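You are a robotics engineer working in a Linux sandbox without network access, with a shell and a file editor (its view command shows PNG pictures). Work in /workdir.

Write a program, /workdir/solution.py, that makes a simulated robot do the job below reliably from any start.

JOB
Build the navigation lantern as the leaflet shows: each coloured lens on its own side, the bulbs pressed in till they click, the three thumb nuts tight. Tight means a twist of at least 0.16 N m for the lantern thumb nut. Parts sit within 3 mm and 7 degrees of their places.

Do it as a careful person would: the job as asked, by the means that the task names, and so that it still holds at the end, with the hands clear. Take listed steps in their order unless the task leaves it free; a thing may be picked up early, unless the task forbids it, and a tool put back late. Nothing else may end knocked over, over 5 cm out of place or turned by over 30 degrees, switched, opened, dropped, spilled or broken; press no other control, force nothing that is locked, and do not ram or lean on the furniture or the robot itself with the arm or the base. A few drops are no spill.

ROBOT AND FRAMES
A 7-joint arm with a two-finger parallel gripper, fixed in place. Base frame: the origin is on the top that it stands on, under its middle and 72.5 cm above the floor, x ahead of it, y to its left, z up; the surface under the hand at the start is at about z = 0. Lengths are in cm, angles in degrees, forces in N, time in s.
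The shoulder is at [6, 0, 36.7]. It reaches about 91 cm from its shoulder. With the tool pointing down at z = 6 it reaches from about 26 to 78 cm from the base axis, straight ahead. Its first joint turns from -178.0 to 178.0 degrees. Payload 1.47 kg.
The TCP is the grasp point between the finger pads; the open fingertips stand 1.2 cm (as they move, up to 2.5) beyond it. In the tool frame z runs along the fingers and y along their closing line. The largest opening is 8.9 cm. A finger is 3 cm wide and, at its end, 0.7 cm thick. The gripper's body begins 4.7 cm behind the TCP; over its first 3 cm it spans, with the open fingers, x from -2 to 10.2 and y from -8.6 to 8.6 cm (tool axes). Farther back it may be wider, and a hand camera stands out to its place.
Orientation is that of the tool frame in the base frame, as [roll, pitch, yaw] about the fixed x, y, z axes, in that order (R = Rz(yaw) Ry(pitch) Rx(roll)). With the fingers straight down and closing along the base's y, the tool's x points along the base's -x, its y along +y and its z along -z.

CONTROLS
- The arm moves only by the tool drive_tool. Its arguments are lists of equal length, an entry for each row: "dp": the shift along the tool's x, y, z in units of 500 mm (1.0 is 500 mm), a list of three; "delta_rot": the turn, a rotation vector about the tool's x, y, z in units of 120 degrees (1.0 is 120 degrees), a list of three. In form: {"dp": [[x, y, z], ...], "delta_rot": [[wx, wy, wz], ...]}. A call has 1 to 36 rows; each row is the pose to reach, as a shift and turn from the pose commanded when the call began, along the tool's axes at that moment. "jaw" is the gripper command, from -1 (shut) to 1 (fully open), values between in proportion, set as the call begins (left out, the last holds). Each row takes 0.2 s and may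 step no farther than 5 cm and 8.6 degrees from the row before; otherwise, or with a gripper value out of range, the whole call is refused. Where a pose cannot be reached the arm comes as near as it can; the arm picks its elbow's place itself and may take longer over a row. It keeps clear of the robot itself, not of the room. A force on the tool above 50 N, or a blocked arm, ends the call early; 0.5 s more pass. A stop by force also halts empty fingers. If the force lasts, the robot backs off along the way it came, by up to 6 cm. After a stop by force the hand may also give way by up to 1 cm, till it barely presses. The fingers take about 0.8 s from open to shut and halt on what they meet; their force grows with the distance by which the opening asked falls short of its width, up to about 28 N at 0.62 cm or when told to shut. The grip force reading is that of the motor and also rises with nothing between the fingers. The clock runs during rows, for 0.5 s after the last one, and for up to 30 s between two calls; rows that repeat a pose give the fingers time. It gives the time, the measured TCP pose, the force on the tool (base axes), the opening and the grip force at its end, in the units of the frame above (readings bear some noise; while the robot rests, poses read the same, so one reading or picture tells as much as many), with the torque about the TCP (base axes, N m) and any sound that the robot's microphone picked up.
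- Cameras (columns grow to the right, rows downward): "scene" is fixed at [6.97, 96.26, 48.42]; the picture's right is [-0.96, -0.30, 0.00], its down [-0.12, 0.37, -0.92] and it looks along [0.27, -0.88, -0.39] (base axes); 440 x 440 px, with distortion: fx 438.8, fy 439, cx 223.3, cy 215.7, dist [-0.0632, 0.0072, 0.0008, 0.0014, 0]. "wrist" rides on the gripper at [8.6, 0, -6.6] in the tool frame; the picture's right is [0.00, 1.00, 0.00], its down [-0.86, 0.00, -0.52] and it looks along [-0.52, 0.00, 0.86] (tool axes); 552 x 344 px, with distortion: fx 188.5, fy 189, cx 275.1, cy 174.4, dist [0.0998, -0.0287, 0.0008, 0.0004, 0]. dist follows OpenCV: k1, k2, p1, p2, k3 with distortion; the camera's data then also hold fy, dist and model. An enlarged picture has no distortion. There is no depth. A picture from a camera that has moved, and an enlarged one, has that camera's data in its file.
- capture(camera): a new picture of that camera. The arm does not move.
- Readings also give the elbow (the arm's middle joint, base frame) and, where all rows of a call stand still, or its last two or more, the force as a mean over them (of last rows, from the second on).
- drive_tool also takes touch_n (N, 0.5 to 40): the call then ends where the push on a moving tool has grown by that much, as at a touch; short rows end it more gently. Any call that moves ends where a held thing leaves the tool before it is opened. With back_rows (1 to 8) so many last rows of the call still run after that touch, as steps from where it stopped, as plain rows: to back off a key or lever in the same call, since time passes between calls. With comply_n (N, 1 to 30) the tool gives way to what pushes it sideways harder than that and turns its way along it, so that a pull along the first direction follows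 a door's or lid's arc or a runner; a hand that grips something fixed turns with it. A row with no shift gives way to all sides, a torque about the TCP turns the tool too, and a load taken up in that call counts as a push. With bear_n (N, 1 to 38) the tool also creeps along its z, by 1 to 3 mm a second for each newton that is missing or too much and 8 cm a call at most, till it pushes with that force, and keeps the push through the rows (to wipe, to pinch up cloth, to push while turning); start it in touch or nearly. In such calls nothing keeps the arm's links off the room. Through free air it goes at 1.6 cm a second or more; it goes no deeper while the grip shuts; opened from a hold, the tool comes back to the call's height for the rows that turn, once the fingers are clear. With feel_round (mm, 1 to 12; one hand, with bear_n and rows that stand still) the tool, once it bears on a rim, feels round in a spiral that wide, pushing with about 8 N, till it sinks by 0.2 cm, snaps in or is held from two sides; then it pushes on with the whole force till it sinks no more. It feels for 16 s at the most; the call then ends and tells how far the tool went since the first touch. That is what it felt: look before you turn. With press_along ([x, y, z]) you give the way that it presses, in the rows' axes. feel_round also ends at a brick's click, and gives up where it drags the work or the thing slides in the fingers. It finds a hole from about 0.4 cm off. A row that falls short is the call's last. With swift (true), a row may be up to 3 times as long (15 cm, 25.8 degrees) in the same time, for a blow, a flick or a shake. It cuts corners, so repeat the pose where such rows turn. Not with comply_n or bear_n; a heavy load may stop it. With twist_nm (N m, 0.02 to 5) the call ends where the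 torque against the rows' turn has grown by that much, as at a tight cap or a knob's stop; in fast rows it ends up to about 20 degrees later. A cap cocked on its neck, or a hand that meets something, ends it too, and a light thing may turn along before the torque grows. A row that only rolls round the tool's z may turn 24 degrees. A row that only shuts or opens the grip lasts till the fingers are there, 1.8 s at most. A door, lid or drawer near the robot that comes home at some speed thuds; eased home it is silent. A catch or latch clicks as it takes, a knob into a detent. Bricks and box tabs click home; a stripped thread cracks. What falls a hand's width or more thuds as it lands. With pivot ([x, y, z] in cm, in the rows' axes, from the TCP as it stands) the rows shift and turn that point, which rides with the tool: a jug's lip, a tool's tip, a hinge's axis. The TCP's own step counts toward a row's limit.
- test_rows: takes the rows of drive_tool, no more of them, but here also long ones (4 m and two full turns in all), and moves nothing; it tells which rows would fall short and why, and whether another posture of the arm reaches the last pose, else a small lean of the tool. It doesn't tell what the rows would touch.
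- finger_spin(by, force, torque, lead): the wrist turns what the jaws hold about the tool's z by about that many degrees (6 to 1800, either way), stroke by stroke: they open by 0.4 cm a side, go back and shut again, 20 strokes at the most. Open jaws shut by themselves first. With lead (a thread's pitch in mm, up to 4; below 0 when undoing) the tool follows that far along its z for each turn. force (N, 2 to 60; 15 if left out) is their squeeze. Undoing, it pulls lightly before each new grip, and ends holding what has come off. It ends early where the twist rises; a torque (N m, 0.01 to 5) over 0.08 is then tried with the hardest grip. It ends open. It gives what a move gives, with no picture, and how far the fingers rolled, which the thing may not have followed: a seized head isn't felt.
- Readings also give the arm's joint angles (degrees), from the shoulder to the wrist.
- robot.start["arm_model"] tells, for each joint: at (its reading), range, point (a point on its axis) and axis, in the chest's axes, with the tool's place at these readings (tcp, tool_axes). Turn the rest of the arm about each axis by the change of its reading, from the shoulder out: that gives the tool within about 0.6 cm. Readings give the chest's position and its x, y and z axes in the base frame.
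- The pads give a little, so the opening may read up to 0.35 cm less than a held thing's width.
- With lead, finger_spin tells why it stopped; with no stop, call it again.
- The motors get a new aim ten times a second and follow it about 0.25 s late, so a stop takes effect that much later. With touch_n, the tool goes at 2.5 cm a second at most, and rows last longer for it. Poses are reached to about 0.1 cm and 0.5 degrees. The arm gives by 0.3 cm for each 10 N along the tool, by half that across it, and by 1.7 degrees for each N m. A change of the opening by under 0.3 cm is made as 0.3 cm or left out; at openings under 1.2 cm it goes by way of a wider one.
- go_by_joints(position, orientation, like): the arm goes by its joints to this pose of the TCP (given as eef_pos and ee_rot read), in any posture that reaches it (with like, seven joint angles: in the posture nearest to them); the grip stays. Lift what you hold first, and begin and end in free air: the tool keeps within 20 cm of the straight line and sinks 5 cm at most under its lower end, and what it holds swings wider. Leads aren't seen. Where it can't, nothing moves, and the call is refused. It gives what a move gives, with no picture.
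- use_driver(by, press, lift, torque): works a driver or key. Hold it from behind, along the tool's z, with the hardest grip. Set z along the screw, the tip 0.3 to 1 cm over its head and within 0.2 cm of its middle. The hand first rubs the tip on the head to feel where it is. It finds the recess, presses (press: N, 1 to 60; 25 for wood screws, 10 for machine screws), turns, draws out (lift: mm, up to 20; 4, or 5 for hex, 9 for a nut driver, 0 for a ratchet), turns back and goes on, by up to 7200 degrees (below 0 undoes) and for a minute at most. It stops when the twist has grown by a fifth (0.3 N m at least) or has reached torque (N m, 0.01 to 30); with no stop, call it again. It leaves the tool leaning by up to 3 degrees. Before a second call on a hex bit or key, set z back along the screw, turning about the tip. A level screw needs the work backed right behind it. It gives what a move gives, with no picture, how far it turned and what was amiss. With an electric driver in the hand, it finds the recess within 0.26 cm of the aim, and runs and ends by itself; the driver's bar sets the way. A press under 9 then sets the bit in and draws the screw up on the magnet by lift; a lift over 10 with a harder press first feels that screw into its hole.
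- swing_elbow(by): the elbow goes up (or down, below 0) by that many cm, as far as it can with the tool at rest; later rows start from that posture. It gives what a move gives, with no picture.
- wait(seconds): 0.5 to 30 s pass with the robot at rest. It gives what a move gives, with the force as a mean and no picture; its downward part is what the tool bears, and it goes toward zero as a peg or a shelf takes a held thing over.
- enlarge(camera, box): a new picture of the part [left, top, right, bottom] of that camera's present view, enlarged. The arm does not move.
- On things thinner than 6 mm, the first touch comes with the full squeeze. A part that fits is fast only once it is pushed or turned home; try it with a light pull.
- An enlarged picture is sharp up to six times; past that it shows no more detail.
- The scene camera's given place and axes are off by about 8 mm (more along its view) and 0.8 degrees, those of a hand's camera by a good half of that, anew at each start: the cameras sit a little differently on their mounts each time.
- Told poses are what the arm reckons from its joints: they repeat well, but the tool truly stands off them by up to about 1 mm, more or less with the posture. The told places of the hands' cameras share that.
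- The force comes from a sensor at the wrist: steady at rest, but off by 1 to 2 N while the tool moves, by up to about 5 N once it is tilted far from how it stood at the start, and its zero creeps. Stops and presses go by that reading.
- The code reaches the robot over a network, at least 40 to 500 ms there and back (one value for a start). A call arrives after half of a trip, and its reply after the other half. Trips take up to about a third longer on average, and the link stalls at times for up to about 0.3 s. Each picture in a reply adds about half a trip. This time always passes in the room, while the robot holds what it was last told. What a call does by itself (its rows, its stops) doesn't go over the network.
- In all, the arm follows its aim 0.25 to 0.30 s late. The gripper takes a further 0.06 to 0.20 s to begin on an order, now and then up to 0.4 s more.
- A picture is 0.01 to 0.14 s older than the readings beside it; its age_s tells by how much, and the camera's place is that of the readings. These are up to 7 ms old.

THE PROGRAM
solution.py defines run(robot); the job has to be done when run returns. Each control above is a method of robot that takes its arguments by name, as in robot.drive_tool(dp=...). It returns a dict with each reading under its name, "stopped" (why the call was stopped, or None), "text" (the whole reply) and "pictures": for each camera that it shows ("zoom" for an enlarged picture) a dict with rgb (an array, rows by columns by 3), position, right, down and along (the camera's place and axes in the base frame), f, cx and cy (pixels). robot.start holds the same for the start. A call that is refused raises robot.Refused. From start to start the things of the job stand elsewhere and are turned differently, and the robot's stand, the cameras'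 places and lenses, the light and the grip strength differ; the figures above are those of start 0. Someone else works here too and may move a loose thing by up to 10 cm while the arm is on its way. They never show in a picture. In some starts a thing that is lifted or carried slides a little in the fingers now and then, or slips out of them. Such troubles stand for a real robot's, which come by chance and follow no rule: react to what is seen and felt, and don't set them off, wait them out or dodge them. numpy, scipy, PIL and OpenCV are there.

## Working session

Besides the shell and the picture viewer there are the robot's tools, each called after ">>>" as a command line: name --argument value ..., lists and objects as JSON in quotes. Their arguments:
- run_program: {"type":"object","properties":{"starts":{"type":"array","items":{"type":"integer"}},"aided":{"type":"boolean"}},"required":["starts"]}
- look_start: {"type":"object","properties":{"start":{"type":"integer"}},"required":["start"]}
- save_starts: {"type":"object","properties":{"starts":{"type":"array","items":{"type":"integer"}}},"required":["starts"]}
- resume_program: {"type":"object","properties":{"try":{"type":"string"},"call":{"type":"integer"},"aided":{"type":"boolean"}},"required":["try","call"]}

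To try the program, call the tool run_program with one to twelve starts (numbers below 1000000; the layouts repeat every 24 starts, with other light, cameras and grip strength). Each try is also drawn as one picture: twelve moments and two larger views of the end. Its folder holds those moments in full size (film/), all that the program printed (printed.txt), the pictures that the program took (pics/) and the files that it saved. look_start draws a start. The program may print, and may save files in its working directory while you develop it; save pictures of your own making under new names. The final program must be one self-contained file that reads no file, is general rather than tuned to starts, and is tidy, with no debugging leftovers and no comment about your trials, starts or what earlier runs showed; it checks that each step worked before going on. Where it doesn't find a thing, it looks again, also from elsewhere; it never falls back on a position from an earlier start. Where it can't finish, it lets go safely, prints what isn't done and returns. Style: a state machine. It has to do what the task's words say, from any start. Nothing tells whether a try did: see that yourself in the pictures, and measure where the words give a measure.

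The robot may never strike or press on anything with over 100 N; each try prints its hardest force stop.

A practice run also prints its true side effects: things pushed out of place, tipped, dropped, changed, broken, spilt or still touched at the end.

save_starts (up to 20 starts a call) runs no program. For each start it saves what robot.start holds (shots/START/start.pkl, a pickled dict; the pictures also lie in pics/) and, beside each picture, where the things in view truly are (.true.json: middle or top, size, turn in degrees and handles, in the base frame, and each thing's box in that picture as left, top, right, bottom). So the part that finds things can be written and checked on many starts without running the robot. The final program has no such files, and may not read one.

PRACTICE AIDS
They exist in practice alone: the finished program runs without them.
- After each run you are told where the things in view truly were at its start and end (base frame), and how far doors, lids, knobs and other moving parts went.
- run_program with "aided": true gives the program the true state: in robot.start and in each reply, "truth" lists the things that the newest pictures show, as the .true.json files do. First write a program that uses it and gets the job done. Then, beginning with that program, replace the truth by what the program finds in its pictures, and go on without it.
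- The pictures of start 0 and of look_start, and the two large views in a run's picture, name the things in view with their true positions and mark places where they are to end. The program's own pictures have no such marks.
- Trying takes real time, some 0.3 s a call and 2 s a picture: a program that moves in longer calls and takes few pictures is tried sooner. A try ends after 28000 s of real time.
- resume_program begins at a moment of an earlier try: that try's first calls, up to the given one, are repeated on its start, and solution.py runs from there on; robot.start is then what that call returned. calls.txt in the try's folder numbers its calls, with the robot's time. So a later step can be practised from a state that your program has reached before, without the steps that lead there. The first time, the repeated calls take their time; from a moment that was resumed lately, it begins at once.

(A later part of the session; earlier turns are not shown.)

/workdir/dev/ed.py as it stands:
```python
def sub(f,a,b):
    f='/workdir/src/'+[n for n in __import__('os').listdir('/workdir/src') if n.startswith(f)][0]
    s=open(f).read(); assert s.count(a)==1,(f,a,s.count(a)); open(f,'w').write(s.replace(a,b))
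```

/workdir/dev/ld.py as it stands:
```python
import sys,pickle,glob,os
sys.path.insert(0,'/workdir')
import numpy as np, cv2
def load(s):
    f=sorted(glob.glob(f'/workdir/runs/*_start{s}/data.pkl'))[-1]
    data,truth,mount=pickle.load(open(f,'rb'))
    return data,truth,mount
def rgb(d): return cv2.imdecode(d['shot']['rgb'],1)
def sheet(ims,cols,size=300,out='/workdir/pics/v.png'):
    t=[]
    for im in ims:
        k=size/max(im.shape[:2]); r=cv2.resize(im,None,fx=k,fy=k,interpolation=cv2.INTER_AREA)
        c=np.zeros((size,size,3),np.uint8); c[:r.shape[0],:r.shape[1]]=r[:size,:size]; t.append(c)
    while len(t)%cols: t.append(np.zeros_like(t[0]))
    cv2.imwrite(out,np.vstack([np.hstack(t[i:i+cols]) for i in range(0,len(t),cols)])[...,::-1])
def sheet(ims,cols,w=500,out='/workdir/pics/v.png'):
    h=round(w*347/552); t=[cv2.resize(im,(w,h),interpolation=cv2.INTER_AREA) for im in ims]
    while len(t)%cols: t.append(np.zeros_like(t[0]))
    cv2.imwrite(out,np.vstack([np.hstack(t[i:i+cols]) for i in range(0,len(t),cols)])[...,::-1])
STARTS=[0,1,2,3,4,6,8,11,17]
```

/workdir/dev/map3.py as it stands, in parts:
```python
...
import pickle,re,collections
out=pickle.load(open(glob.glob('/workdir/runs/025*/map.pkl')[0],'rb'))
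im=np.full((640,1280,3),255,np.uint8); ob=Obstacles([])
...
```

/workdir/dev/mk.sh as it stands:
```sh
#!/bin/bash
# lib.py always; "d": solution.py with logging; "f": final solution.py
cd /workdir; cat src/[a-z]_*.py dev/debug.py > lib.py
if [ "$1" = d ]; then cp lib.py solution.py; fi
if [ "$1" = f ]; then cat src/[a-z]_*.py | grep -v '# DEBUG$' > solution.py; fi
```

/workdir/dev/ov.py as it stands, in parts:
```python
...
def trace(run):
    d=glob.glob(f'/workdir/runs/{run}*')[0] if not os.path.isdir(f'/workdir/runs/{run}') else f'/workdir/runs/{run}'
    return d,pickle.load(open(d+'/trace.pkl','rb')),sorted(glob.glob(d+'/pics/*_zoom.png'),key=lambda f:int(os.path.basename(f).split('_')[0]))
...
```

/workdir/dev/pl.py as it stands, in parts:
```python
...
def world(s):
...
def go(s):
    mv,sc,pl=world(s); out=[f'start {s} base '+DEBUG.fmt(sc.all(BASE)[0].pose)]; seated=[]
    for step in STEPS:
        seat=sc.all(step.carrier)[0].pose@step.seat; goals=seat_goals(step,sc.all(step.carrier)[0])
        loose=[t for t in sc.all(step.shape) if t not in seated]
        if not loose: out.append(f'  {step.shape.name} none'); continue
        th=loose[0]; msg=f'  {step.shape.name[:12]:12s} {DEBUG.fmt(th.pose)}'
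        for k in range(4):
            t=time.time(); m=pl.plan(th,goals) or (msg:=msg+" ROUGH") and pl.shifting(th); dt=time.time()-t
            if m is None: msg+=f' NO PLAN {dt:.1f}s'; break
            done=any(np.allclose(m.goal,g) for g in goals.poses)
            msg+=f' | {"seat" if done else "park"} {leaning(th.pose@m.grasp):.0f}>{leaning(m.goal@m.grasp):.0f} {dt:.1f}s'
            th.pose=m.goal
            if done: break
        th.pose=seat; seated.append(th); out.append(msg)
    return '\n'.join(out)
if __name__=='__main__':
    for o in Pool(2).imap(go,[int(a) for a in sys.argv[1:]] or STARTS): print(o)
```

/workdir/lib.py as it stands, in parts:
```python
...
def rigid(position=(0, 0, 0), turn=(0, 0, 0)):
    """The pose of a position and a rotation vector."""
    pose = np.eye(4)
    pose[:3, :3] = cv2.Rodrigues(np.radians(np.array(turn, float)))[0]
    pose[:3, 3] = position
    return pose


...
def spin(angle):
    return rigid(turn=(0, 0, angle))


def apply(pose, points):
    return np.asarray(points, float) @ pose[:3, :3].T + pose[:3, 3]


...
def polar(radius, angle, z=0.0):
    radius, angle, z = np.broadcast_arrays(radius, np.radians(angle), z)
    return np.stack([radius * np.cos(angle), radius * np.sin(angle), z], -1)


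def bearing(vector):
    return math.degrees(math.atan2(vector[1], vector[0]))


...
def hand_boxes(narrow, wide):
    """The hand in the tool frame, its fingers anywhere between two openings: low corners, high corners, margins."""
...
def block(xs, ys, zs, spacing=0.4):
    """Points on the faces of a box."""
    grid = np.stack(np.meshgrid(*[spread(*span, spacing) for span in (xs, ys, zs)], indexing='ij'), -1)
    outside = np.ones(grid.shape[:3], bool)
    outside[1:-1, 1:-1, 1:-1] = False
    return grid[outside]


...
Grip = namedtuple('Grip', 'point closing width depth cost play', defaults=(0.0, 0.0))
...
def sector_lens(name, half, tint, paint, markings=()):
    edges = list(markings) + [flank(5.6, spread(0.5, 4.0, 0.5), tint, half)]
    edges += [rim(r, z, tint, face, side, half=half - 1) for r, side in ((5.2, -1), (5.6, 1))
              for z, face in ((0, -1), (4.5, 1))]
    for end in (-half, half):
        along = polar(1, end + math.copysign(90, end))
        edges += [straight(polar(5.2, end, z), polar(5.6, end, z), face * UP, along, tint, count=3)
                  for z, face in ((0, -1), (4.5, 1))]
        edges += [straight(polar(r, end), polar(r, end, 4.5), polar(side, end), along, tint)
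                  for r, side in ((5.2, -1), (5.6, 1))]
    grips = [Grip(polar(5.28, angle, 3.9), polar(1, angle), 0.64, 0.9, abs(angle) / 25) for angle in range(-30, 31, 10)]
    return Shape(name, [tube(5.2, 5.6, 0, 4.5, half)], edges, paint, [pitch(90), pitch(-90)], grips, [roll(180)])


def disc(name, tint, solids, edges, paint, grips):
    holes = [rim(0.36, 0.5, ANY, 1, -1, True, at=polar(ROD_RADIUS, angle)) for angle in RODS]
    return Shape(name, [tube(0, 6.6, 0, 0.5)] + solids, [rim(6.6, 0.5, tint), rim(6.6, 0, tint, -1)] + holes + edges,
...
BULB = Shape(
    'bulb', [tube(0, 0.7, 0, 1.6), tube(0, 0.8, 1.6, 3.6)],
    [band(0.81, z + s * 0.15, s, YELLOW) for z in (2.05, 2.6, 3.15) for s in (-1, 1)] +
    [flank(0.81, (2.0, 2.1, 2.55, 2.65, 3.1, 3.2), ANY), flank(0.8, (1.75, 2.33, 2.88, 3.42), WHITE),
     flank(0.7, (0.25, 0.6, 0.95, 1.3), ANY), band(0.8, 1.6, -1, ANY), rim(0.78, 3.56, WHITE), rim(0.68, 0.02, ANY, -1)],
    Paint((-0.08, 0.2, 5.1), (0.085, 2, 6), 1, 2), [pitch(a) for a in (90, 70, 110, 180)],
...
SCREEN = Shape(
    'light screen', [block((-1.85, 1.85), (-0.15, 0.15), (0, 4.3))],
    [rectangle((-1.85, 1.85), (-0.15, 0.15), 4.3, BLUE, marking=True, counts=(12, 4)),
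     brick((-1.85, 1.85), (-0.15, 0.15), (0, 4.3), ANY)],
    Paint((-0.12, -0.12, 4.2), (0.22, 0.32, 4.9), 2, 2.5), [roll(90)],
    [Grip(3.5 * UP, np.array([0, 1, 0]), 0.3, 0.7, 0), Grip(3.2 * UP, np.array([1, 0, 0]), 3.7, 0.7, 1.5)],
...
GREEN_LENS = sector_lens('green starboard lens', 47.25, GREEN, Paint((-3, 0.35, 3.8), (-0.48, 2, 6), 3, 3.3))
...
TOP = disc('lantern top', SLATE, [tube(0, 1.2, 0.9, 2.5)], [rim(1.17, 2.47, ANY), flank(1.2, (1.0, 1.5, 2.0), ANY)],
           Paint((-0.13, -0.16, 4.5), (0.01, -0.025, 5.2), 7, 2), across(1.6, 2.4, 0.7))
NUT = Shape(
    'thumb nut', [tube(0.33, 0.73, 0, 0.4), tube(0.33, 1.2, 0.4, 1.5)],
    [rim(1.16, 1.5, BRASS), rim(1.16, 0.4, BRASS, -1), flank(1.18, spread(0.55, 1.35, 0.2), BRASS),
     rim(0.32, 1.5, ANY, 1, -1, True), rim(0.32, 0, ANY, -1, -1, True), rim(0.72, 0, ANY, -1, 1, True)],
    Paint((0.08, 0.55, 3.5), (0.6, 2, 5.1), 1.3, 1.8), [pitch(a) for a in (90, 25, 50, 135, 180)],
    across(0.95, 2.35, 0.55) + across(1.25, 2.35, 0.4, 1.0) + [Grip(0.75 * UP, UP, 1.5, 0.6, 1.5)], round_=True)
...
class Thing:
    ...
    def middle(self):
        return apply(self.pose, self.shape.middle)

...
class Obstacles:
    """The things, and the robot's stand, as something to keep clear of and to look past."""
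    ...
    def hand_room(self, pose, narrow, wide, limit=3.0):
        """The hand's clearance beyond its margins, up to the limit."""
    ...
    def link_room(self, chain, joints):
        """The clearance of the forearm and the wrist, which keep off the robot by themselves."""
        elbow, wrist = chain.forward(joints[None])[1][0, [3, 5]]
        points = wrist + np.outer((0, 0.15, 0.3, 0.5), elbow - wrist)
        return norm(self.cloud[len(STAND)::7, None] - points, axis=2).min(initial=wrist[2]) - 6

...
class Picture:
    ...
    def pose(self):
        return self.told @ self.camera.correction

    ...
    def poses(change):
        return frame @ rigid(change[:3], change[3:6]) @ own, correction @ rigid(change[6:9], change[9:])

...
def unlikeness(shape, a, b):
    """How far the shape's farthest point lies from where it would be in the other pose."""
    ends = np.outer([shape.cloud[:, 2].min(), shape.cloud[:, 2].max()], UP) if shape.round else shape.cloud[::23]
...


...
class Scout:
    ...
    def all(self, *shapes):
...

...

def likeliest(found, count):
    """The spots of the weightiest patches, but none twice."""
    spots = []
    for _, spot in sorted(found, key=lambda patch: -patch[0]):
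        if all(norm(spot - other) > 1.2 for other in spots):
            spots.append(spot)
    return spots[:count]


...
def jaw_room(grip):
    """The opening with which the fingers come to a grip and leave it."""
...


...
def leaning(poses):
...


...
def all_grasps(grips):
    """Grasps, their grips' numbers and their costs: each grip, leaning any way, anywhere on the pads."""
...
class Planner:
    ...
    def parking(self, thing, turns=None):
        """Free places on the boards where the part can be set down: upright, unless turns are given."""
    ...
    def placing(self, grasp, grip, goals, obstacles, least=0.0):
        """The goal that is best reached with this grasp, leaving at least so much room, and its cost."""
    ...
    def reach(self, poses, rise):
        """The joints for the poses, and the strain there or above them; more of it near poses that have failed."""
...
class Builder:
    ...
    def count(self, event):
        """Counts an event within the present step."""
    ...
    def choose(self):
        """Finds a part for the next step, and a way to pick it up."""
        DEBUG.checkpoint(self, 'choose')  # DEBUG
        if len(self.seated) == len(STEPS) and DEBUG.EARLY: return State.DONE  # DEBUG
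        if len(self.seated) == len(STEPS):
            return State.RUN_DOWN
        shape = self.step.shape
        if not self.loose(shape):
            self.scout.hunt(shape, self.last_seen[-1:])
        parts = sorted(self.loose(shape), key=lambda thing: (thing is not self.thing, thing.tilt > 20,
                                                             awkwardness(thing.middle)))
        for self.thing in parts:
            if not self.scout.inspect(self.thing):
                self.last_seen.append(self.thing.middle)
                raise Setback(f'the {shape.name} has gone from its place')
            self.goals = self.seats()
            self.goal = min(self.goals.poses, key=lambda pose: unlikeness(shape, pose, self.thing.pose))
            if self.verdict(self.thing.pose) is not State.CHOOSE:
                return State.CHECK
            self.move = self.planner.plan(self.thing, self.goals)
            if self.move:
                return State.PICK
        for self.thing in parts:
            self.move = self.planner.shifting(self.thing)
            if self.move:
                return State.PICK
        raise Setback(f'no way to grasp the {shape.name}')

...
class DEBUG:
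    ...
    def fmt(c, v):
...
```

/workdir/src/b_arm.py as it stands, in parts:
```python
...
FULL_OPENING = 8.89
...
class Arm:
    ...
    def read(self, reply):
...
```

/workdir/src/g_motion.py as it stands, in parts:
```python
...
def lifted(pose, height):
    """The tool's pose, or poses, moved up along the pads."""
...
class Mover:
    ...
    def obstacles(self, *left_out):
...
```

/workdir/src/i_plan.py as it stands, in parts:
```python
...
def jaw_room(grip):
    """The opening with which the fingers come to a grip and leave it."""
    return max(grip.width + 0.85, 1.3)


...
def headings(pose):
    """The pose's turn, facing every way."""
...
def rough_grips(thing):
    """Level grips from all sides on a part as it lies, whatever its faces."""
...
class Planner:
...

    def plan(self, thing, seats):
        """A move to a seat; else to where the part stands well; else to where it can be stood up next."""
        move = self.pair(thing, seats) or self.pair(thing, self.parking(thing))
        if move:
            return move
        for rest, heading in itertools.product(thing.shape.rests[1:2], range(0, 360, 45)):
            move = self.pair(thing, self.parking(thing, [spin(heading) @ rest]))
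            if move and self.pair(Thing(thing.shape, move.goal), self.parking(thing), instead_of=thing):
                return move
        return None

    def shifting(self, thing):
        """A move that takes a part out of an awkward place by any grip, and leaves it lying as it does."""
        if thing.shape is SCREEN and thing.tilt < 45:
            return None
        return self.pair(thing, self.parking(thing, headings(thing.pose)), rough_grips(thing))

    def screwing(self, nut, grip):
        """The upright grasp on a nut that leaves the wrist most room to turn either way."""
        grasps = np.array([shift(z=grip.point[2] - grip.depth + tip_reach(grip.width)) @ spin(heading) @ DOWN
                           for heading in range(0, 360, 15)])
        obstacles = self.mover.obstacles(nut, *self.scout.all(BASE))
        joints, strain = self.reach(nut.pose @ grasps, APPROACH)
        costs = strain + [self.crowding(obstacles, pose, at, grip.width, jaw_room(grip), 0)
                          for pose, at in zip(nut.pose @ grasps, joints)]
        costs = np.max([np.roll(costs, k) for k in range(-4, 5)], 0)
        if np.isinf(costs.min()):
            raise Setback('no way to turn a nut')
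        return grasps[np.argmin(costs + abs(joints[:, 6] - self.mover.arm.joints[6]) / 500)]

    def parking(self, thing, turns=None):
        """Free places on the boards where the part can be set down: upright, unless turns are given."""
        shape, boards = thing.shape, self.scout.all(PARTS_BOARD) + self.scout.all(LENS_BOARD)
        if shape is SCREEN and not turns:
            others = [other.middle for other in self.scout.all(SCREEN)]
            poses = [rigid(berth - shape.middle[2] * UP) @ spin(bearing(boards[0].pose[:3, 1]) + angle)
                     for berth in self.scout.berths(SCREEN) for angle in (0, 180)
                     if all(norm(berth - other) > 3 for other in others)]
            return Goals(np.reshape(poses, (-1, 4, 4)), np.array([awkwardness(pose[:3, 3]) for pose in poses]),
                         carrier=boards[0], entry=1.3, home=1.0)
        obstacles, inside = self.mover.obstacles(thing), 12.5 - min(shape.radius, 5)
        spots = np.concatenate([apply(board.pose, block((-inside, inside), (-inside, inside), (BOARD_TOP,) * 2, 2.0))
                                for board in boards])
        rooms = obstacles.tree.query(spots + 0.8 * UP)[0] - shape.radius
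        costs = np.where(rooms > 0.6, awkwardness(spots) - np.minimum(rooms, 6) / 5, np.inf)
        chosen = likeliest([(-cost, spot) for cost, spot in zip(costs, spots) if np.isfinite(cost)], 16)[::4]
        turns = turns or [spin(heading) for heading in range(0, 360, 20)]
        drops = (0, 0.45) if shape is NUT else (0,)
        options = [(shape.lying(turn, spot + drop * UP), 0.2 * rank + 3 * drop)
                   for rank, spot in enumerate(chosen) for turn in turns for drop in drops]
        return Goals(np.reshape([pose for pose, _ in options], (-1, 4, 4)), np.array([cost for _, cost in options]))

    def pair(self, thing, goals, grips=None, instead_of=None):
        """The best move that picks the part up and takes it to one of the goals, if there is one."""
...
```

```bash
cd /workdir/dev && cat > map4.py <<'EOF'
from off import *
import lib,pickle,re,collections
out=[o for o in pickle.load(open(glob.glob('/workdir/runs/025*/map.pkl')[0],'rb')) if o[2].startswith('every') or 'body' in o[2]]
low,high,margin=hand_boxes(1.4,1.4)
pts=[block(*zip(l,h),0.5) for l,h in zip(low,high)]
def rooms(pose,x,y0,y1):
    r=[]
    for p in pts:
        w=apply(pose,p); o=np.maximum([-14,y0,6]-w,w-[x,y1,10]); d=norm(np.maximum(o,0),axis=1)+np.minimum(o.max(1),0)
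        r.append(min(d.min(),(norm(w[:,:2]-[6,0],axis=1)-5+100*(w[:,2]<10)).min()))
    return np.array(r)
ok=np.array([t.startswith('every') for _,_,t in out]); j4=np.array([j[3] for _,j,_ in out]); an=np.array(['another' in t for _,_,t in out])
for x,y0,y1 in [(13.3,-10,23),(13.3,-8,23),(13.3,-12,23),(13.3,-10,26)]:
    R=np.array([np.minimum(rooms(p,x,y0,y1),rooms(rigid(polar(1,bearing(p[:3,3]-[6,0,0]),4))@p,x,y0,y1)) for p,_,_ in out]); m=R.min(1); sel=j4<178
    print(x,y0,y1,[(b,int((ok&sel&(m>=b)&(m<b+.5)).sum()),int((~ok&sel&(m>=b)&(m<b+.5)).sum())) for b in np.arange(-1,5,.5).tolist()])
R=np.array([rooms(p,13.3,-10,23) for p,_,_ in out]); m=R.min(1)
print('j4',[(b,int((ok&(m>2)&(j4>=b)&(j4<b+2)).sum()),int((~ok&(m>2)&(j4>=b)&(j4<b+2)).sum())) for b in range(166,190,2)])
for (p,j,t),r in zip(out,R):
    if not t.startswith('every') and r.min()>1.5: print(DEBUG.fmt(p),j.round(),r.argmin(),r.min().round(1),re.sub("the arm would meet the robot's body|would fall short: |no clear posture reaches the last pose from here|of the arm reaches the last pose",'',t)[:70])
EOF
python map4.py | cut -c1-250 | head -60
```

```text
13.3 -10 23 [(-1.0, 0, 6), (-0.5, 2, 16), (0.0, 6, 8), (0.5, 12, 5), (1.0, 14, 2), (1.5, 9, 1), (2.0, 9, 3), (2.5, 12, 3), (3.0, 19, 0), (3.5, 15, 1), (4.0, 21, 0), (4.5, 12, 0)]
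13.3 -8 23 [(-1.0, 0, 5), (-0.5, 2, 15), (0.0, 6, 6), (0.5, 11, 4), (1.0, 12, 2), (1.5, 6, 1), (2.0, 9, 5), (2.5, 11, 2), (3.0, 12, 0), (3.5, 11, 1), (4.0, 11, 3), (4.5, 10, 1)]
13.3 -12 23 [(-1.0, 0, 5), (-0.5, 2, 18), (0.0, 7, 11), (0.5, 15, 5), (1.0, 19, 1), (1.5, 14, 1), (2.0, 14, 1), (2.5, 19, 0), (3.0, 23, 0), (3.5, 16, 1), (4.0, 18, 0), (4.5, 8, 0)]
13.3 -10 26 [(-1.0, 0, 6), (-0.5, 2, 16), (0.0, 6, 8), (0.5, 12, 5), (1.0, 14, 2), (1.5, 9, 1), (2.0, 9, 3), (2.5, 12, 3), (3.0, 19, 0), (3.5, 15, 1), (4.0, 21, 0), (4.5, 12, 0)]
j4 [(166, 19, 0), (168, 11, 2), (170, 13, 1), (172, 14, 0), (174, 12, 1), (176, 15, 2), (178, 15, 0), (180, 9, 0), (182, 7, 1), (184, 8, 2), (186, 1, 4), (188, 0, 7)]
(19.66 6.09 8.97|h-18.4 t175.6) [ 24. -22.   0. 189.  11.  16.  32.] 4 4.2 row 3, 4 (row 3: ; short by 1.0 cm and 0.0 degrees; another posture )
(11.82 -16.40 4.88|h-50.7 t176.5) [-66.   8.   0. 182.   8.  -6. -23.] 10 1.9 row 4 (row 4: ; short by 0.6 cm and 0.0 degrees; ; it does with the to
(9.34 -17.00 6.35|h-87.2 t176.0) [-77.   4.   0. 188.   3. -15.   8.] 10 4.2 row 3, 4 (row 3: ; short by 3.1 cm and 0.0 degrees; another posture )
(9.17 -16.88 8.98|h-124.5 t175.8) [-78. -16.   0. 185.  13.  14.  34.] 8 3.9 row 4 (row 4: ; short by 4.0 cm and 0.0 degrees; another posture )
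(19.16 -6.83 8.61|h-127.0 t170.1) [-29. -19.   0. 188. -40.  15. 137.] 8 2.2 row 3, 4 (row 3: ; short by 2.0 cm and 0.0 degrees; another posture )
(7.62 -16.93 8.85|h39.9 t179.1) [ -86.  -17.    0.  188.   -5.    8. -121.] 9 2.8 row 3, 4 (row 3: ; short by 1.9 cm and 0.0 degrees; another posture )
(20.54 -0.10 5.73|h-64.9 t179.5) [ -2.   4.   0. 189.  -2. -13.  65.] 10 1.5 row 3, 4 (row 3: ; short by 4.1 cm and 0.0 degrees; another posture )
(15.70 -16.79 8.14|h-54.9 t171.3) [-64.  -3.   0. 188.  -5. -14.  -3.] 10 4.6 row 3, 4 (row 3: ; short by 1.9 cm and 0.0 degrees; another posture )
(23.77 5.78 7.70|h-128.2 t176.0) [ 41.  -1.   0. 177.  86.   1.  83.] 13 3.9 row 3, 4 (row 3: ; short by 4.1 cm and 0.0 degrees; another posture )
(21.57 3.01 8.99|h77.5 t174.0) [ 10. -19.   0. 188. -22.  15. -46.] 9 3.4 row 4 (row 4: ; short by 3.1 cm and 0.0 degrees; another posture )
(21.64 8.43 8.14|h-26.4 t175.9) [  9.  -7.   0. 182. -65.   3. 100.] 10 4.4 row 4 (row 4: ; short by 3.4 cm and 0.0 degrees; another posture )
(24.73 -10.26 7.80|h-159.5 t142.2) [-52.   3.   0. 174. 103.  37.   5.] 13 2.7 row 3 (row 3: ; short by 0.5 cm and 0.0 degrees; another posture )
(24.93 1.78 4.63|h-118.6 t138.5) [-29.  18.   0. 170.  98.  42. -11.] 11 2.1 row 4 (row 4: ; short by 2.7 cm and 0.0 degrees; another posture )
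(6.35 -15.24 8.86|h-70.4 t152.4) [-83.  -1.   0. 169.  -9.  40.  -4.] 1 2.4 row 4 (row 4: ; short by 2.8 cm and 0.0 degrees; ; it does with the to
(4.76 -17.60 4.98|h-20.7 t165.4) [-97.   8.   0. 172. -75.  15.  -1.] 9 2.1 row 4 (row 4: ; short by 1.7 cm and 0.0 degrees; ; it does with the to
(27.80 0.71 6.23|h-144.3 t147.7) [-11.   6.   0. 173. 132.  32.   1.] 13 1.6 row 4 (row 4: ; short by 3.1 cm and 0.0 degrees; another posture )
(10.59 -14.75 5.19|h-100.5 t143.2) [-83.  17.   0. 160.  16.  40.   2.] 0 2.6 row 3, 4 (row 3: ; short by 0.6 cm and 0.0 degrees; another posture )
(22.66 1.66 7.84|h59.9 t178.0) [ 26.  -7.   0. 185.  55.   1. -89.] 9 4.0 row 3, 4 (row 3: ; short by 1.0 cm and 0.0 degrees; another posture )
(11.74 -18.51 3.74|h-170.2 t172.2) [-93.  18.   0. 178. -29. -16. 105.] 8 2.6 row 4 (row 4: ; short by 1.9 cm and 0.0 degrees; ; it does with the to
(21.69 -1.63 8.57|h70.9 t173.3) [   5.  -16.    0.  188.   49.    8. -114.] 9 3.0 row 3, 4 (row 3: ; short by 2.0 cm and 0.0 degrees; another posture )
(21.63 -4.94 3.92|h-18.6 t171.5) [-17.  30.   0. 186.   0. -45.   1.] 12 1.7 row 3, 4 (row 3: ; short by 7.0 cm and 0.0 degrees; another posture )
(22.17 -4.36 5.48|h-14.3 t175.1) [-15.  12.   0. 188.  -0. -24.  -1.] 12 3.9 row 3, 4 (row 3: ; short by 3.9 cm and 0.0 degrees; another posture )
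(17.18 -18.88 8.91|h-58.9 t164.4) [-60.   2.   0. 188.  -1. -26.  -0.] 15 4.5 row 3 (row 3: ; short by 1.0 cm and 0.0 degrees; another posture )
(19.25 -1.26 7.24|h45.4 t169.9) [-11. -10.   0. 186. -41.  13. -15.] 9 1.7 row 3, 4 (row 3: ; short by 0.9 cm and 0.0 degrees; another posture )
(3.64 -17.47 7.67|h18.3 t179.6) [-104.   -7.    0.  186.  -15.    1. -107.] 9 1.9 row 3, 4 (row 3: ; short by 3.4 cm and 0.0 degrees; another posture )
(22.80 4.98 7.03|h28.2 t174.4) [ 12.   1.   0. 189.  -6. -15. -10.] 15 4.6 row 3, 4 (row 3: ; short by 3.1 cm and 0.0 degrees; another posture )
(21.31 -0.73 7.90|h112.7 t178.0) [   6.  -13.    0.  189.   24.    5. -131.] 9 2.6 row 3, 4 (row 3: ; short by 2.0 cm and 0.0 degrees; another posture )
```

```bash
cd /workdir/dev && cat > tw.py <<'EOF'
from off import *
import pickle,json
def truth(s):
    T=[]
    for f in glob.glob(f'/workdir/shots/{s}/pics/*.true.json'):
        for t in json.load(open(f))['things']:
            if all(norm(np.array(t['centre'])-o['centre'])>0.3 for o in T): T.append(t)
    return T
if __name__=='__main__':
  for s in STARTS:
    scen=pickle.load(open(f'/workdir/dev/scenery{s}.pkl','rb')); scen=list(scen.values()) if isinstance(scen,dict) else scen
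    scen=[p[1] if isinstance(p,tuple) else p for p in scen]; T=truth(s); parts=pickle.load(open(f'parts{s}.pkl','rb'))
    b=[t for t in T if t['name']=='lantern base'][0]; sc=[t for t in T if 'screen' in t['name']]
    top=[t for t in T if 'top' in t['name']][0]
    print(s,'base dyaw %.0f'%((bearing(scen[0][:3,0])-b['yaw'])%360),'pb dyaw %.0f'%((bearing(scen[2][:3,0])-sc[0]['yaw'])%360),*[DEBUG.fmt(inv(scen[2])@p) for p in scen[:2]+scen[3:4]], apply(inv(scen[3]),top['centre']).round(1),
      [round((bearing(p[:3,0])-t['yaw'])%360) for n,p in parts for t in T if 'lens' in n and 'round' not in n and n==t['name']])
  print([t for t in truth(8) if t['tilt']>5])
EOF
python tw.py
```

```text
0 base dyaw 270 pb dyaw 90 (1.50 25.45 -0.09|h-2.0 t0.0) (18.71 25.64 -0.19|h0.2 t0.0) (0.08 48.88 -0.08|h-0.2 t0.0) [ 6.1 13.3  2.6] [90, 90, 90]
1 base dyaw 270 pb dyaw 90 (7.88 24.49 -0.29|h7.4 t0.0) (19.55 22.94 -0.26|h0.7 t0.0) (-1.61 49.40 0.03|h-179.0 t0.0) [ -8.3 -10.5   2.9] [90, 90, 90]
2 base dyaw 270 pb dyaw 90 (-1.35 25.86 0.38|h-177.7 t0.0) (17.72 19.22 0.40|h2.8 t0.0) (0.12 50.26 0.00|h-5.6 t0.0) [13.7 11.   2.2] [90]
3 base dyaw 270 pb dyaw 90 (-0.52 24.43 0.20|h-101.1 t0.0) (17.64 25.65 0.12|h-2.2 t0.0) (0.03 49.01 -0.01|h-180.0 t0.0) [-11.9 -13.3   2.4] [90, 90, 90]
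4 base dyaw 271 pb dyaw 90 (3.65 24.85 -0.04|h-0.1 t0.0) (17.53 28.03 -0.03|h-1.5 t0.0) (-0.41 48.80 -0.02|h177.8 t0.0) [ -4.2 -10.1   2.9] [90, 90, 90]
6 base dyaw 269 pb dyaw 90 (-0.10 25.35 -0.11|h176.6 t0.0) (18.49 23.61 -0.14|h-0.8 t0.0) (-1.03 49.40 -0.02|h4.6 t0.0) [ 0.6 13.2  2.4] [90, 91, 91]
8 base dyaw 269 pb dyaw 90 (-1.64 24.77 -0.39|h179.0 t0.0) (19.92 25.20 -0.43|h-0.8 t0.0) (0.57 50.93 0.05|h177.4 t0.0) [-3.  -8.8  2.9] [91, 91, 91]
11 base dyaw 270 pb dyaw 90 (-1.92 23.89 -0.01|h177.6 t0.0) (18.55 24.61 0.00|h-0.5 t0.0) (0.07 50.17 -0.07|h179.9 t0.0) [ -4.7 -12.2   2.7] [90, 89, 90]
17 base dyaw 270 pb dyaw 90 (-2.34 24.63 0.06|h179.9 t0.0) (16.91 29.48 -0.06|h-0.6 t0.0) (-0.98 48.86 0.01|h-176.3 t0.0) [-1.  -8.4  2.7] [90, 90, 90]
[{'name': 'lantern bulb', 'centre': [44.6, -9.1, 1.3], 'size': [1.6, 1.6, 3.6], 'yaw': 100.0, 'tilt': 109, 'foot_top_z': [-0.3, 3.0], 'box': [170, 92, 192, 115]}, {'name': 'lantern bulb', 'centre': [33.4, -34.0, 0.8], 'size': [1.6, 1.6, 3.6], 'yaw': -1.0, 'tilt': 90, 'foot_top_z': [-0.3, 1.9], 'box': [-6, 15, 11, 29]}, {'name': 'lantern bulb', 'centre': [33.8, -7.2, 1.7], 'size': [1.6, 1.6, 3.6], 'yaw': -22.0, 'tilt': 90, 'foot_top_z': [0.7, 2.6], 'box': [157, 14, 187, 39]}, {'name': 'lantern bulb', 'centre': [14.8, -23.8, 0.8], 'size': [1.6, 1.6, 3.6], 'yaw': -67.0, 'tilt': 90, 'foot_top_z': [0.0, 1.6]}, {'name': 'lantern thumb nut', 'centre': [34.4, -31.0, 1.1], 'size': [2.4, 2.4, 1.5], 'yaw': 35.0, 'tilt': 51, 'foot_top_z': [-0.5, 2.7], 'box': [1, 19, 28, 41]}, {'name': 'lantern thumb nut', 'centre': [25.5, -29.5, 1.1], 'size': [2.4, 2.4, 1.5], 'yaw': -134.0, 'tilt': 50, 'foot_top_z': [-0.3, 2.6]}]
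```

```bash
cd /workdir/dev && sed -i "s/        sh=NAMES\[t\['name'\]\]; c=/        if t['name'] not in NAMES: continue\n        sh=NAMES[t['name']]; c=/" pl.py && cat > t3.py <<'EOF'
from pl import *
mv,sc,pl=world(1)
th=[t for t in sc.all(BULB) if abs(t.pose[0,3]-35.8)<1][0]
g=pl.parking(th); print(np.unique(g.poses[:,:3,3].round(1),axis=0))
grasps,numbers,costs=all_grasps(BULB.grips); picks=th.pose@grasps
end=np.degrees(np.arccos(np.clip(-grasps[:, :3, 2] @ g.poses[:, 2, :3].T, -1, 1))).min(1)
ch=np.flatnonzero((leaning(picks)<62)&(end<62)&(abs(picks[:,2,1])<0.7)); print(len(ch))
j,st=pl.reach(picks[ch],4.5); ob=mv.obstacles()
for k in np.argsort(st)[:400:25]:
    print(DEBUG.fmt(picks[ch[k]]),st[k].round(2),round(ob.hand_room(picks[ch[k]],2.35,2.45),2),round(ob.link_room(pl.chain,j[k]),1),pl.placing(grasps[ch[k]],BULB.grips[numbers[ch[k]]],g,mv.obstacles(th))[0])
EOF
OMP_NUM_THREADS=1 python t3.py
```

```text
[[26.7 -6.2  0.9]
 [28.6 -2.4  0.9]
 [30.5 -6.2  0.9]
 [30.5 -4.3  0.9]
 [30.6 -6.2  0.9]
 [30.6 -4.3  0.9]]
540
(38.76 -48.55 2.05|h18.2 t123.8) 0.02 -3.09 1.3 1.3770350221622962
(38.21 -48.56 2.76|h26.2 t131.6) 0.03 -1.71 4.0 inf
(38.88 -48.48 2.33|h24.9 t118.9) 0.04 -4.81 2.8 1.227544642931966
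(38.70 -48.64 2.44|h36.7 t137.7) 0.06 -1.85 5.1 inf
(37.49 -49.52 3.69|h40.5 t146.8) 0.08 -0.63 8.7 inf
(38.91 -48.71 2.74|h49.0 t130.0) 0.1 -2.24 6.0 1.372090497248096
(38.96 -48.67 1.73|h73.1 t118.9) 0.14 -5.54 3.1 1.2498239120515362
(37.89 -49.87 3.76|h49.0 t150.0) 0.15 -0.21 9.3 inf
(39.04 -49.11 3.04|h61.3 t137.7) 0.17 -1.25 9.0 inf
(39.08 -48.83 2.05|h79.8 t123.8) 0.2 -3.09 2.0 1.377421575278719
(38.63 -50.94 3.86|h-114.9 t138.6) 0.22 -0.65 7.0 inf
(39.23 -49.63 3.17|h65.1 t138.6) 0.23 -1.34 6.2 inf
(39.09 -50.23 3.66|h-100.2 t123.8) 0.25 -0.71 2.8 0.01609725200968164
(38.82 -49.41 3.16|h-122.5 t146.8) 0.26 -1.16 11.2 inf
(38.57 -49.74 3.27|h-113.9 t128.4) 0.3 -0.89 6.9 0.019155124260546472
(38.88 -49.55 3.67|h-106.9 t118.9) 0.31 -3.77 4.2 0.023344702504808766
```

```bash
cd /workdir/dev && cat > e2.py <<'EOF'
from ed import sub
s=open('/workdir/src/i_plan.py').read()
a=s.index("    def plan(self"); b=s.index("    def screwing")
s=s[:a]+'''    def plan(self, thing, seats):
        """A move to a seat; else to where the part stands and can go on; else to where it can be stood up."""
        lying = [turn for rest in thing.shape.rests[1:2] for turn in headings(rest)]
        return (self.pair(thing, seats) or self.by_way_of(thing, self.parking(thing), seats) or
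                self.by_way_of(thing, self.parking(thing, lying), seats, self.parking(thing)))

    def shifting(self, thing, seats):
        """A move that takes a part out of an awkward place by any grip, and leaves it lying as it does."""
        if thing.shape is SCREEN and thing.tilt < 45:
            return None
        places, grips = self.parking(thing, headings(thing.pose)), rough_grips(thing)
        return (self.by_way_of(thing, places, seats, self.parking(thing), grips=grips) or
                self.pair(thing, places, grips))

    def by_way_of(self, thing, places, *onward, grips=None):
        """The best move to one of the places from which a further move leads to one of the onward goals."""
        for _ in range(6):
            move = self.pair(thing, places, grips)
            if not move or any(self.pair(Thing(thing.shape, move.goal), goals, instead_of=thing) for goals in onward):
                return move
            steps = inv(move.goal) @ places.poses
            alike = (norm(apply_all(steps, thing.shape.middle) - thing.shape.middle, axis=1) < 1) & (
                steps[:, 2, 2] > 0.5 if thing.shape.round else np.trace(steps, axis1=1, axis2=2) > 3)
            places = places._replace(poses=places.poses[~alike], costs=places.costs[~alike])
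        return None

'''+s[b:]
s=s.replace("""            alike = (norm(apply_all(steps, thing.shape.middle) - thing.shape.middle, axis=1) < 1) & (
                steps[:, 2, 2] > 0.5 if thing.shape.round else np.trace(steps, axis1=1, axis2=2) > 3)
            places = places._replace(poses=places.poses[~alike], costs=places.costs[~alike])
""","""            keep = [unlikeness(thing.shape, pose, move.goal) > 0.8 * thing.shape.radius for pose in places.poses]
            places = places._replace(poses=places.poses[keep], costs=places.costs[keep])
""").replace("            steps = inv(move.goal) @ places.poses\n","")
open('/workdir/src/i_plan.py','w').write(s)
sub('i_',"if shape is SCREEN and not turns:","if shape is SCREEN and turns is None:")
sub('i_',"""np.minimum(rooms, 6) / 5, np.inf)
        chosen = likeliest([(-cost, spot) for cost, spot in zip(costs, spots) if np.isfinite(cost)], 16)[::4]
        turns = turns or [spin(heading) for heading in range(0, 360, 20)]
""","""np.minimum(rooms, 7) / 4, np.inf)
        chosen = likeliest([(-cost, spot) for cost, spot in zip(costs, spots) if np.isfinite(cost)], 5, 5.0)
        turns = [spin(heading) for heading in range(0, 360, 20)] if turns is None else turns
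""")
sub('h_',"def likeliest(found, count):","def likeliest(found, count, apart=1.2):")
sub('h_',"if all(norm(spot - other) > 1.2 for other in spots):","if len(spots) < count and all(norm(spot - other) > apart for other in spots):")
sub('h_',"    return spots[:count]","    return spots")
sub('i_',"return max(grip.width + 0.85, 1.3)","return float(np.clip(grip.width + 0.85, 1.3, FULL_OPENING))")
sub('c_',"""    grips = [Grip(polar(5.28, angle, 3.9), polar(1, angle), 0.64, 0.9, abs(angle) / 25) for angle in range(-30, 31, 10)]
""","""    grips = [Grip(polar(5.28, angle, 3.9), polar(1, angle), 0.64, 0.9, abs(angle) / 25)
             for angle in range(-40, 41, 10) if abs(angle) < half - 15]
    corner = polar(5.6, half, 3.2)
    if 2 * corner[1] < FULL_OPENING - 0.5:
        grips.append(Grip(corner * [1, 0, 1], polar(1, 90), 2 * corner[1], 1.0, 3.0))
""")
sub('l_',"self.planner.shifting(self.thing)","self.planner.shifting(self.thing, self.goals)")
s=open('pl.py').read().replace("pl.shifting(th)","pl.shifting(th,goals)").replace("msg.count('|')>2","msg.count('| ')>2 or ('park' in msg and th.shape not in (BULB,NUT))").replace("print(o)","print(o,flush=True)")
open('pl.py','w').write(s)
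EOF
python e2.py; ./mk.sh; time OMP_NUM_THREADS=1 timeout 560 python pl.py | sed 's/ t0.0//' 
```

```text
start 0 base (32.40 7.00 0.00|h-2.0)
  light screen (20.50 -10.50 0.95|h-90.0) | park 20>20 2.9s | seat 10>10 1.1s
  bulb         (30.98 -5.70 0.79|h63.0 t90.0) | park 10>10 4.3s | park 40>50 1.9s | seat 0>0 1.2s
start 1 base (38.90 -24.30 0.00|h7.0)
  bulb         (45.21 -39.89 0.67|h28.0 t70.0) | park 20>0 14.0s | park 40>50 1.3s | seat 0>0 1.0s
  bulb         (29.00 -66.67 0.79|h-1.0 t90.0) | park 0>0 5.3s | park 30>60 1.6s | seat 0>0 1.3s
  green starbo (14.14 6.62 0.95|h1.0) | park 30>30 3.5s | seat 10>10 1.4s
  red port len (14.44 -6.88 0.95|h1.0) | park 30>30 2.6s | seat 10>10 0.7s
  bulb         (42.41 -63.11 0.79|h-84.0 t90.0) | park 10>10 2.9s | park 40>50 1.2s | seat 0>0 0.9s
start 2 base (30.60 7.00 0.00|h-178.0)
  bulb         (33.33 -31.05 1.69|h148.0 t90.0) | park 0>0 6.6s | park 40>50 1.6s | seat 0>0 0.9s
  light screen (20.50 -10.50 0.95|h-90.0) | park 20>20 2.9s | seat 10>10 1.0s
start 3 base (31.20 5.30 0.00|h-101.0)
  light screen (20.50 -10.50 0.95|h-90.0) | park 20>20 2.7s | seat 10>10 1.1s
start 4 base (35.50 5.60 0.00|h-1.0)
  bulb         (36.64 -29.48 1.69|h143.0 t90.0) | park 0>0 4.4s | park 50>40 1.1s | seat 0>0 0.8s
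  light screen (20.50 -10.50 0.95|h-90.0) | park 20>20 2.8s | seat 10>10 1.1s
  thumb nut    (36.65 -33.54 1.19|h177.0 t90.0) | park 0>0 6.7s | park 60>30 5.3s | seat 0>0 0.8s
start 5 base (30.60 -29.20 0.00|h177.0)
  green starbo (15.94 1.50 0.95|h0.0) | park 40>40 4.0s | seat 0>0 1.7s
  bulb         (29.97 -69.20 0.79|h16.0 t90.0) | park 10>10 1.8s | park 50>40 1.2s | seat 10>10 0.6s
start 6 base (36.30 -31.30 0.00|h87.0)
  bulb         (24.36 -23.13 1.69|h-168.0 t90.0) | park 0>0 3.4s | park 50>40 1.8s | seat 0>0 1.0s
start 7 base (31.60 -24.40 0.00|h81.0)
  bulb         (29.14 -54.35 1.69|h-104.0 t90.0) | park 0>0 6.0s | park 30>60 1.6s | seat 0>0 1.0s
  bulb         (33.67 -53.86 1.69|h-59.0 t90.0) | park 0>0 4.7s | park 40>50 1.0s | seat 0>0 0.7s
  green starbo (13.50 6.51 0.95|h10.0) | park 40>40 3.1s | seat 10>10 1.0s
  red port len (15.70 -6.79 0.95|h10.0) | park 30>30 3.2s | seat 10>10 0.7s
  bulb         (31.70 -62.72 1.68|h157.0 t106.0) | park 25>20 3.9s | park 40>50 1.4s | seat 0>0 0.9s
start 8 base (46.00 4.30 0.00|h135.0)
  bulb         (31.60 -33.97 0.79|h-1.0 t90.0) | park 60>60 1.7s | park 40>50 2.3s | seat 0>0 1.6s
  bulb         (44.90 -10.78 1.88|h-80.0 t109.0) ROUGH | park 15>15 34.4s | park 19>0 5.2s | park 40>50 1.6s | seat 0>0 1.0s
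  light screen (22.60 -6.40 0.95|h-135.0) | park 30>30 2.5s | seat 10>10 0.5s
  light screen (17.00 -12.00 0.95|h-135.0) | park 20>20 4.5s | seat 10>10 0.9s
start 9 base (38.80 14.70 0.00|h-95.0)
  light screen (20.50 -8.50 0.95|h-90.0) | park 30>30 2.3s | seat 10>10 0.6s
  light screen (20.50 -0.50 0.95|h-90.0) | park 40>40 1.8s | seat 10>10 0.4s
start 10 base (28.70 -32.80 0.00|h-180.0)
  bulb         (35.34 -65.57 1.69|h-65.0 t90.0) | park 10>10 4.9s | park 50>40 1.6s | seat 0>0 1.0s
  green starbo (15.94 -3.50 0.95|h0.0) ROUGH NO PLAN 1.7s
  bulb         (30.60 -73.84 0.79|h-113.0 t90.0) | park 30>30 4.3s | park 40>50 1.6s | seat 0>0 1.0s
start 11 base (29.20 -35.30 0.00|h178.0)
  bulb         (30.72 -68.21 1.69|h-154.0 t90.0) | park 10>10 1.9s | park 30>60 2.4s | seat 0>0 2.1s
  green starbo (16.04 -2.20 0.95|h0.0) | park 30>30 3.2s | seat 10>10 1.0s
  bulb         (54.20 -65.40 0.79|h0.0 t90.0) ROUGH | park 30>30 11.7s | park 40>50 1.4s | seat 0>0 0.9s
start 12 base (29.50 -24.50 0.00|h-180.0)
  green starbo (15.94 6.50 0.95|h0.0) | park 30>30 3.4s | seat 10>10 0.6s
  red port len (15.94 -7.00 0.95|h0.0) | park 30>30 4.1s | seat 10>10 1.1s
start 13 base (29.50 -14.50 0.00|h-180.0)
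  bulb         (23.14 -25.68 0.79|h50.0 t90.0) ROUGH | park 0>0 3.3s | park 30>60 1.5s | seat 0>0 1.1s
  red port len (15.34 3.28 0.95|h-1.0) | park 30>30 2.8s | seat 10>10 0.8s
start 14 base (29.50 -24.50 0.00|h-180.0)
  bulb         (27.75 -61.69 1.88|h124.0 t109.0) | park 1>20 5.7s | park 30>60 1.4s | seat 0>0 1.1s
  bulb         (33.75 -61.22 0.79|h-98.0 t90.0) | park 0>0 5.1s | park 40>50 1.6s | seat 0>0 1.4s
  green starbo (15.14 5.56 0.95|h3.0) | park 30>30 3.1s | seat 10>10 0.9s
  red port len (15.74 -7.94 0.95|h3.0) | park 30>30 4.7s | seat 10>10 1.2s
  bulb         (33.15 -66.81 0.79|h-118.0 t90.0) | park 10>10 18.7s | park 40>50 1.6s | seat 0>0 0.9s
start 15 base (34.80 -4.90 0.00|h-2.0)
  red port len (14.35 14.92 0.95|h-4.0) | park 20>20 5.2s | seat 0>0 1.8s
  bulb         (24.10 -16.18 1.69|h-27.0 t90.0) | park 0>0 3.1s | park 40>50 1.5s | seat 0>0 0.9s
start 16 base (29.50 -14.50 0.00|h-180.0)
  bulb         (27.72 -26.55 2.06|h-126.0 t112.0) ROUGH | park 13>13 30.3s | park 8>30 9.0s | park 50>40 2.1s | seat 0>0 1.6s
  green starbo (13.94 16.62 0.95|h1.0) | park 30>30 5.1s | seat 10>10 1.1s
  red port len (14.84 6.44 0.95|h-3.0) | park 30>30 3.0s | seat 10>10 0.6s
start 17 base (29.50 45.50 0.00|h-180.0)
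  bulb         (41.95 11.44 1.69|h-166.0 t90.0) | park 0>0 2.7s | park 40>50 1.5s | seat 0>0 1.0s
start 18 base (30.50 -32.90 0.00|h-178.0)
  green starbo (15.94 -3.50 0.95|h0.0) | park 30>30 4.0s | seat 0>0 1.4s
start 19 base (36.50 -28.70 0.00|h96.0)
  bulb         (24.55 -22.80 0.79|h13.0 t90.0) ROUGH | park 0>0 4.5s | park 40>50 1.2s | seat 0>0 1.0s
start 20 base (25.40 -28.30 0.00|h176.0)
  bulb         (44.54 -58.08 0.79|h50.0 t90.0) | park 0>0 9.2s | park 30>60 2.1s | seat 0>0 1.5s
  green starbo (10.94 1.50 0.95|h0.0) ROUGH NO PLAN 24.5s
  red port len (10.94 -12.00 0.95|h0.0) | park 30>30 4.1s | seat 10>10 1.8s
  bulb         (22.10 -71.59 0.79|h3.0 t90.0) | park 10>10 2.5s | park 40>50 1.4s | seat 0>0 0.9s
start 21 base (31.50 -14.90 0.00|h-177.0)
  bulb         (28.02 -38.61 1.69|h57.0 t90.0) | park 0>0 3.2s | park 50>40 2.1s | seat 0>0 1.3s
  red port len (14.27 7.16 0.95|h-7.0) | park 30>30 2.4s | seat 10>10 0.8s
start 22 base (29.30 -29.20 0.00|h178.0)
  bulb         (42.84 -57.01 1.69|h-85.0 t90.0) | park 0>0 2.5s | park 30>60 2.0s | seat 0>0 1.5s
  green starbo (15.94 1.50 0.95|h0.0) | park 40>40 3.2s | seat 10>10 1.0s
start 23 base (29.70 -35.20 0.00|h176.0)
  bulb         (29.72 -46.81 1.69|h-97.0 t90.0) | park 0>0 6.8s | park 30>60 2.3s | seat 0>0 1.9s
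  green starbo (15.86 -0.02 0.95|h-6.0) | park 40>40 3.9s | seat 0>0 1.3s
  bulb         (30.06 -72.16 0.66|h-57.0 t73.0) | park 27>10 4.8s | park 30>60 1.4s | seat 0>0 1.0s
real	8m35.748s
user	16m46.098s
sys	0m1.355s
```

```bash
cd /workdir/dev && cat > t3.py <<'EOF'
from pl import *
for s in (10,20):
    mv,sc,pl=world(s)
    print([(t.shape.name[:5],t.middle.round(1).tolist()) for t in mv.things if 'lens' in t.shape.name or t.shape is TOP])
    th=sc.all(GREEN_LENS)[0]
    grasps,numbers,costs=all_grasps(th.shape.grips); picks=th.pose@grasps
    ch=np.flatnonzero((leaning(picks)<62)&(abs(picks[:,2,1])<0.7))
    j,st=pl.reach(picks[ch],4.5); ob=mv.obstacles(); res=[]
    for k in np.flatnonzero(np.isfinite(st)):
        g=th.shape.grips[numbers[ch[k]]]; o=jaw_room(g)
        res.append((min(ob.hand_room(lifted(picks[ch[k]],h),o-0.1,o) for h in (0,1.5,4.5)),k))
    for r,k in sorted(res)[::-1][:40:5]:
        p=picks[ch[k]]; g=th.shape.grips[numbers[ch[k]]]; o=jaw_room(g)
        print(DEBUG.fmt(p),numbers[ch[k]],st[k].round(2),round(r,2),round(ob.link_room(pl.chain,j[k]),1),'stand',round(Obstacles([]).hand_room(p,o,o),2),'own',round(Obstacles([th]).hand_room(p,o,o),2))
EOF
OMP_NUM_THREADS=1 python t3.py
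```

```text
[('lens ', [31.5, -9.5, 1.2]), ('red p', [20.5, -17.0, 3.2]), ('white', [25.8, -11.6, 3.2]), ('green', [20.5, -3.5, 3.2]), ('round', [33.5, -18.4, 3.2]), ('lante', [44.5, -0.6, 2.3])]
(20.59 -1.01 7.24|h-60.0 t150.0) 6 0.12 0.28 21.0 stand 1.83 own 0.33
(20.80 -5.64 7.18|h60.0 t140.0) 0 0.04 0.27 20.2 stand 2.31 own 0.32
(21.22 -2.77 6.84|h90.0 t130.0) 3 0.02 0.24 19.7 stand 1.17 own 0.29
(20.51 -0.87 6.97|h-60.0 t150.0) 6 0.19 0.23 20.7 stand 1.77 own 0.28
(21.30 -3.46 7.04|h80.0 t130.0) 2 0.02 0.23 19.7 stand 1.73 own 0.27
(20.66 -1.13 6.48|h-60.0 t150.0) 6 0.04 0.23 20.3 stand 1.91 own 0.28
(21.22 -2.97 6.66|h90.0 t130.0) 3 0.02 0.19 19.4 stand 1.17 own 0.24
(20.03 -3.50 5.36|h-0.0 t140.0) 7 0.01 0.18 18.2 stand 2.51 own 0.23
[('lens ', [26.5, -4.5, 1.2]), ('red p', [15.5, -12.0, 3.2]), ('white', [32.8, -6.6, 3.2]), ('green', [15.5, 1.5, 3.2]), ('round', [21.6, -11.5, 3.2]), ('lante', [31.6, 6.3, 2.9])]
(16.20 1.50 4.59|h-0.0 t150.0) 7 0.86 0.18 19.0 stand 0.94 own 0.23
(15.45 1.50 5.00|h-0.0 t140.0) 7 0.0 -0.26 18.9 stand -0.01 own -0.01
(14.65 1.50 5.68|h-0.0 t140.0) 7 0.0 -0.4 19.4 stand -0.4 own -0.4
(14.61 1.50 4.86|h-0.0 t140.0) 7 0.0 -0.4 18.6 stand -0.25 own -0.25
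(15.03 1.50 4.51|h-0.0 t140.0) 7 0.0 -0.48 18.5 stand -0.01 own -0.01
(14.42 1.50 5.25|h-0.0 t130.0) 7 0.0 -0.62 17.0 stand -0.4 own -0.4
(16.20 0.06 6.50|h60.0 t140.0) 0 0.21 -0.96 19.8 stand -0.96 own -0.96
(14.74 1.50 4.87|h-0.0 t130.0) 7 0.0 -1.01 16.7 stand -0.4 own -0.4
```

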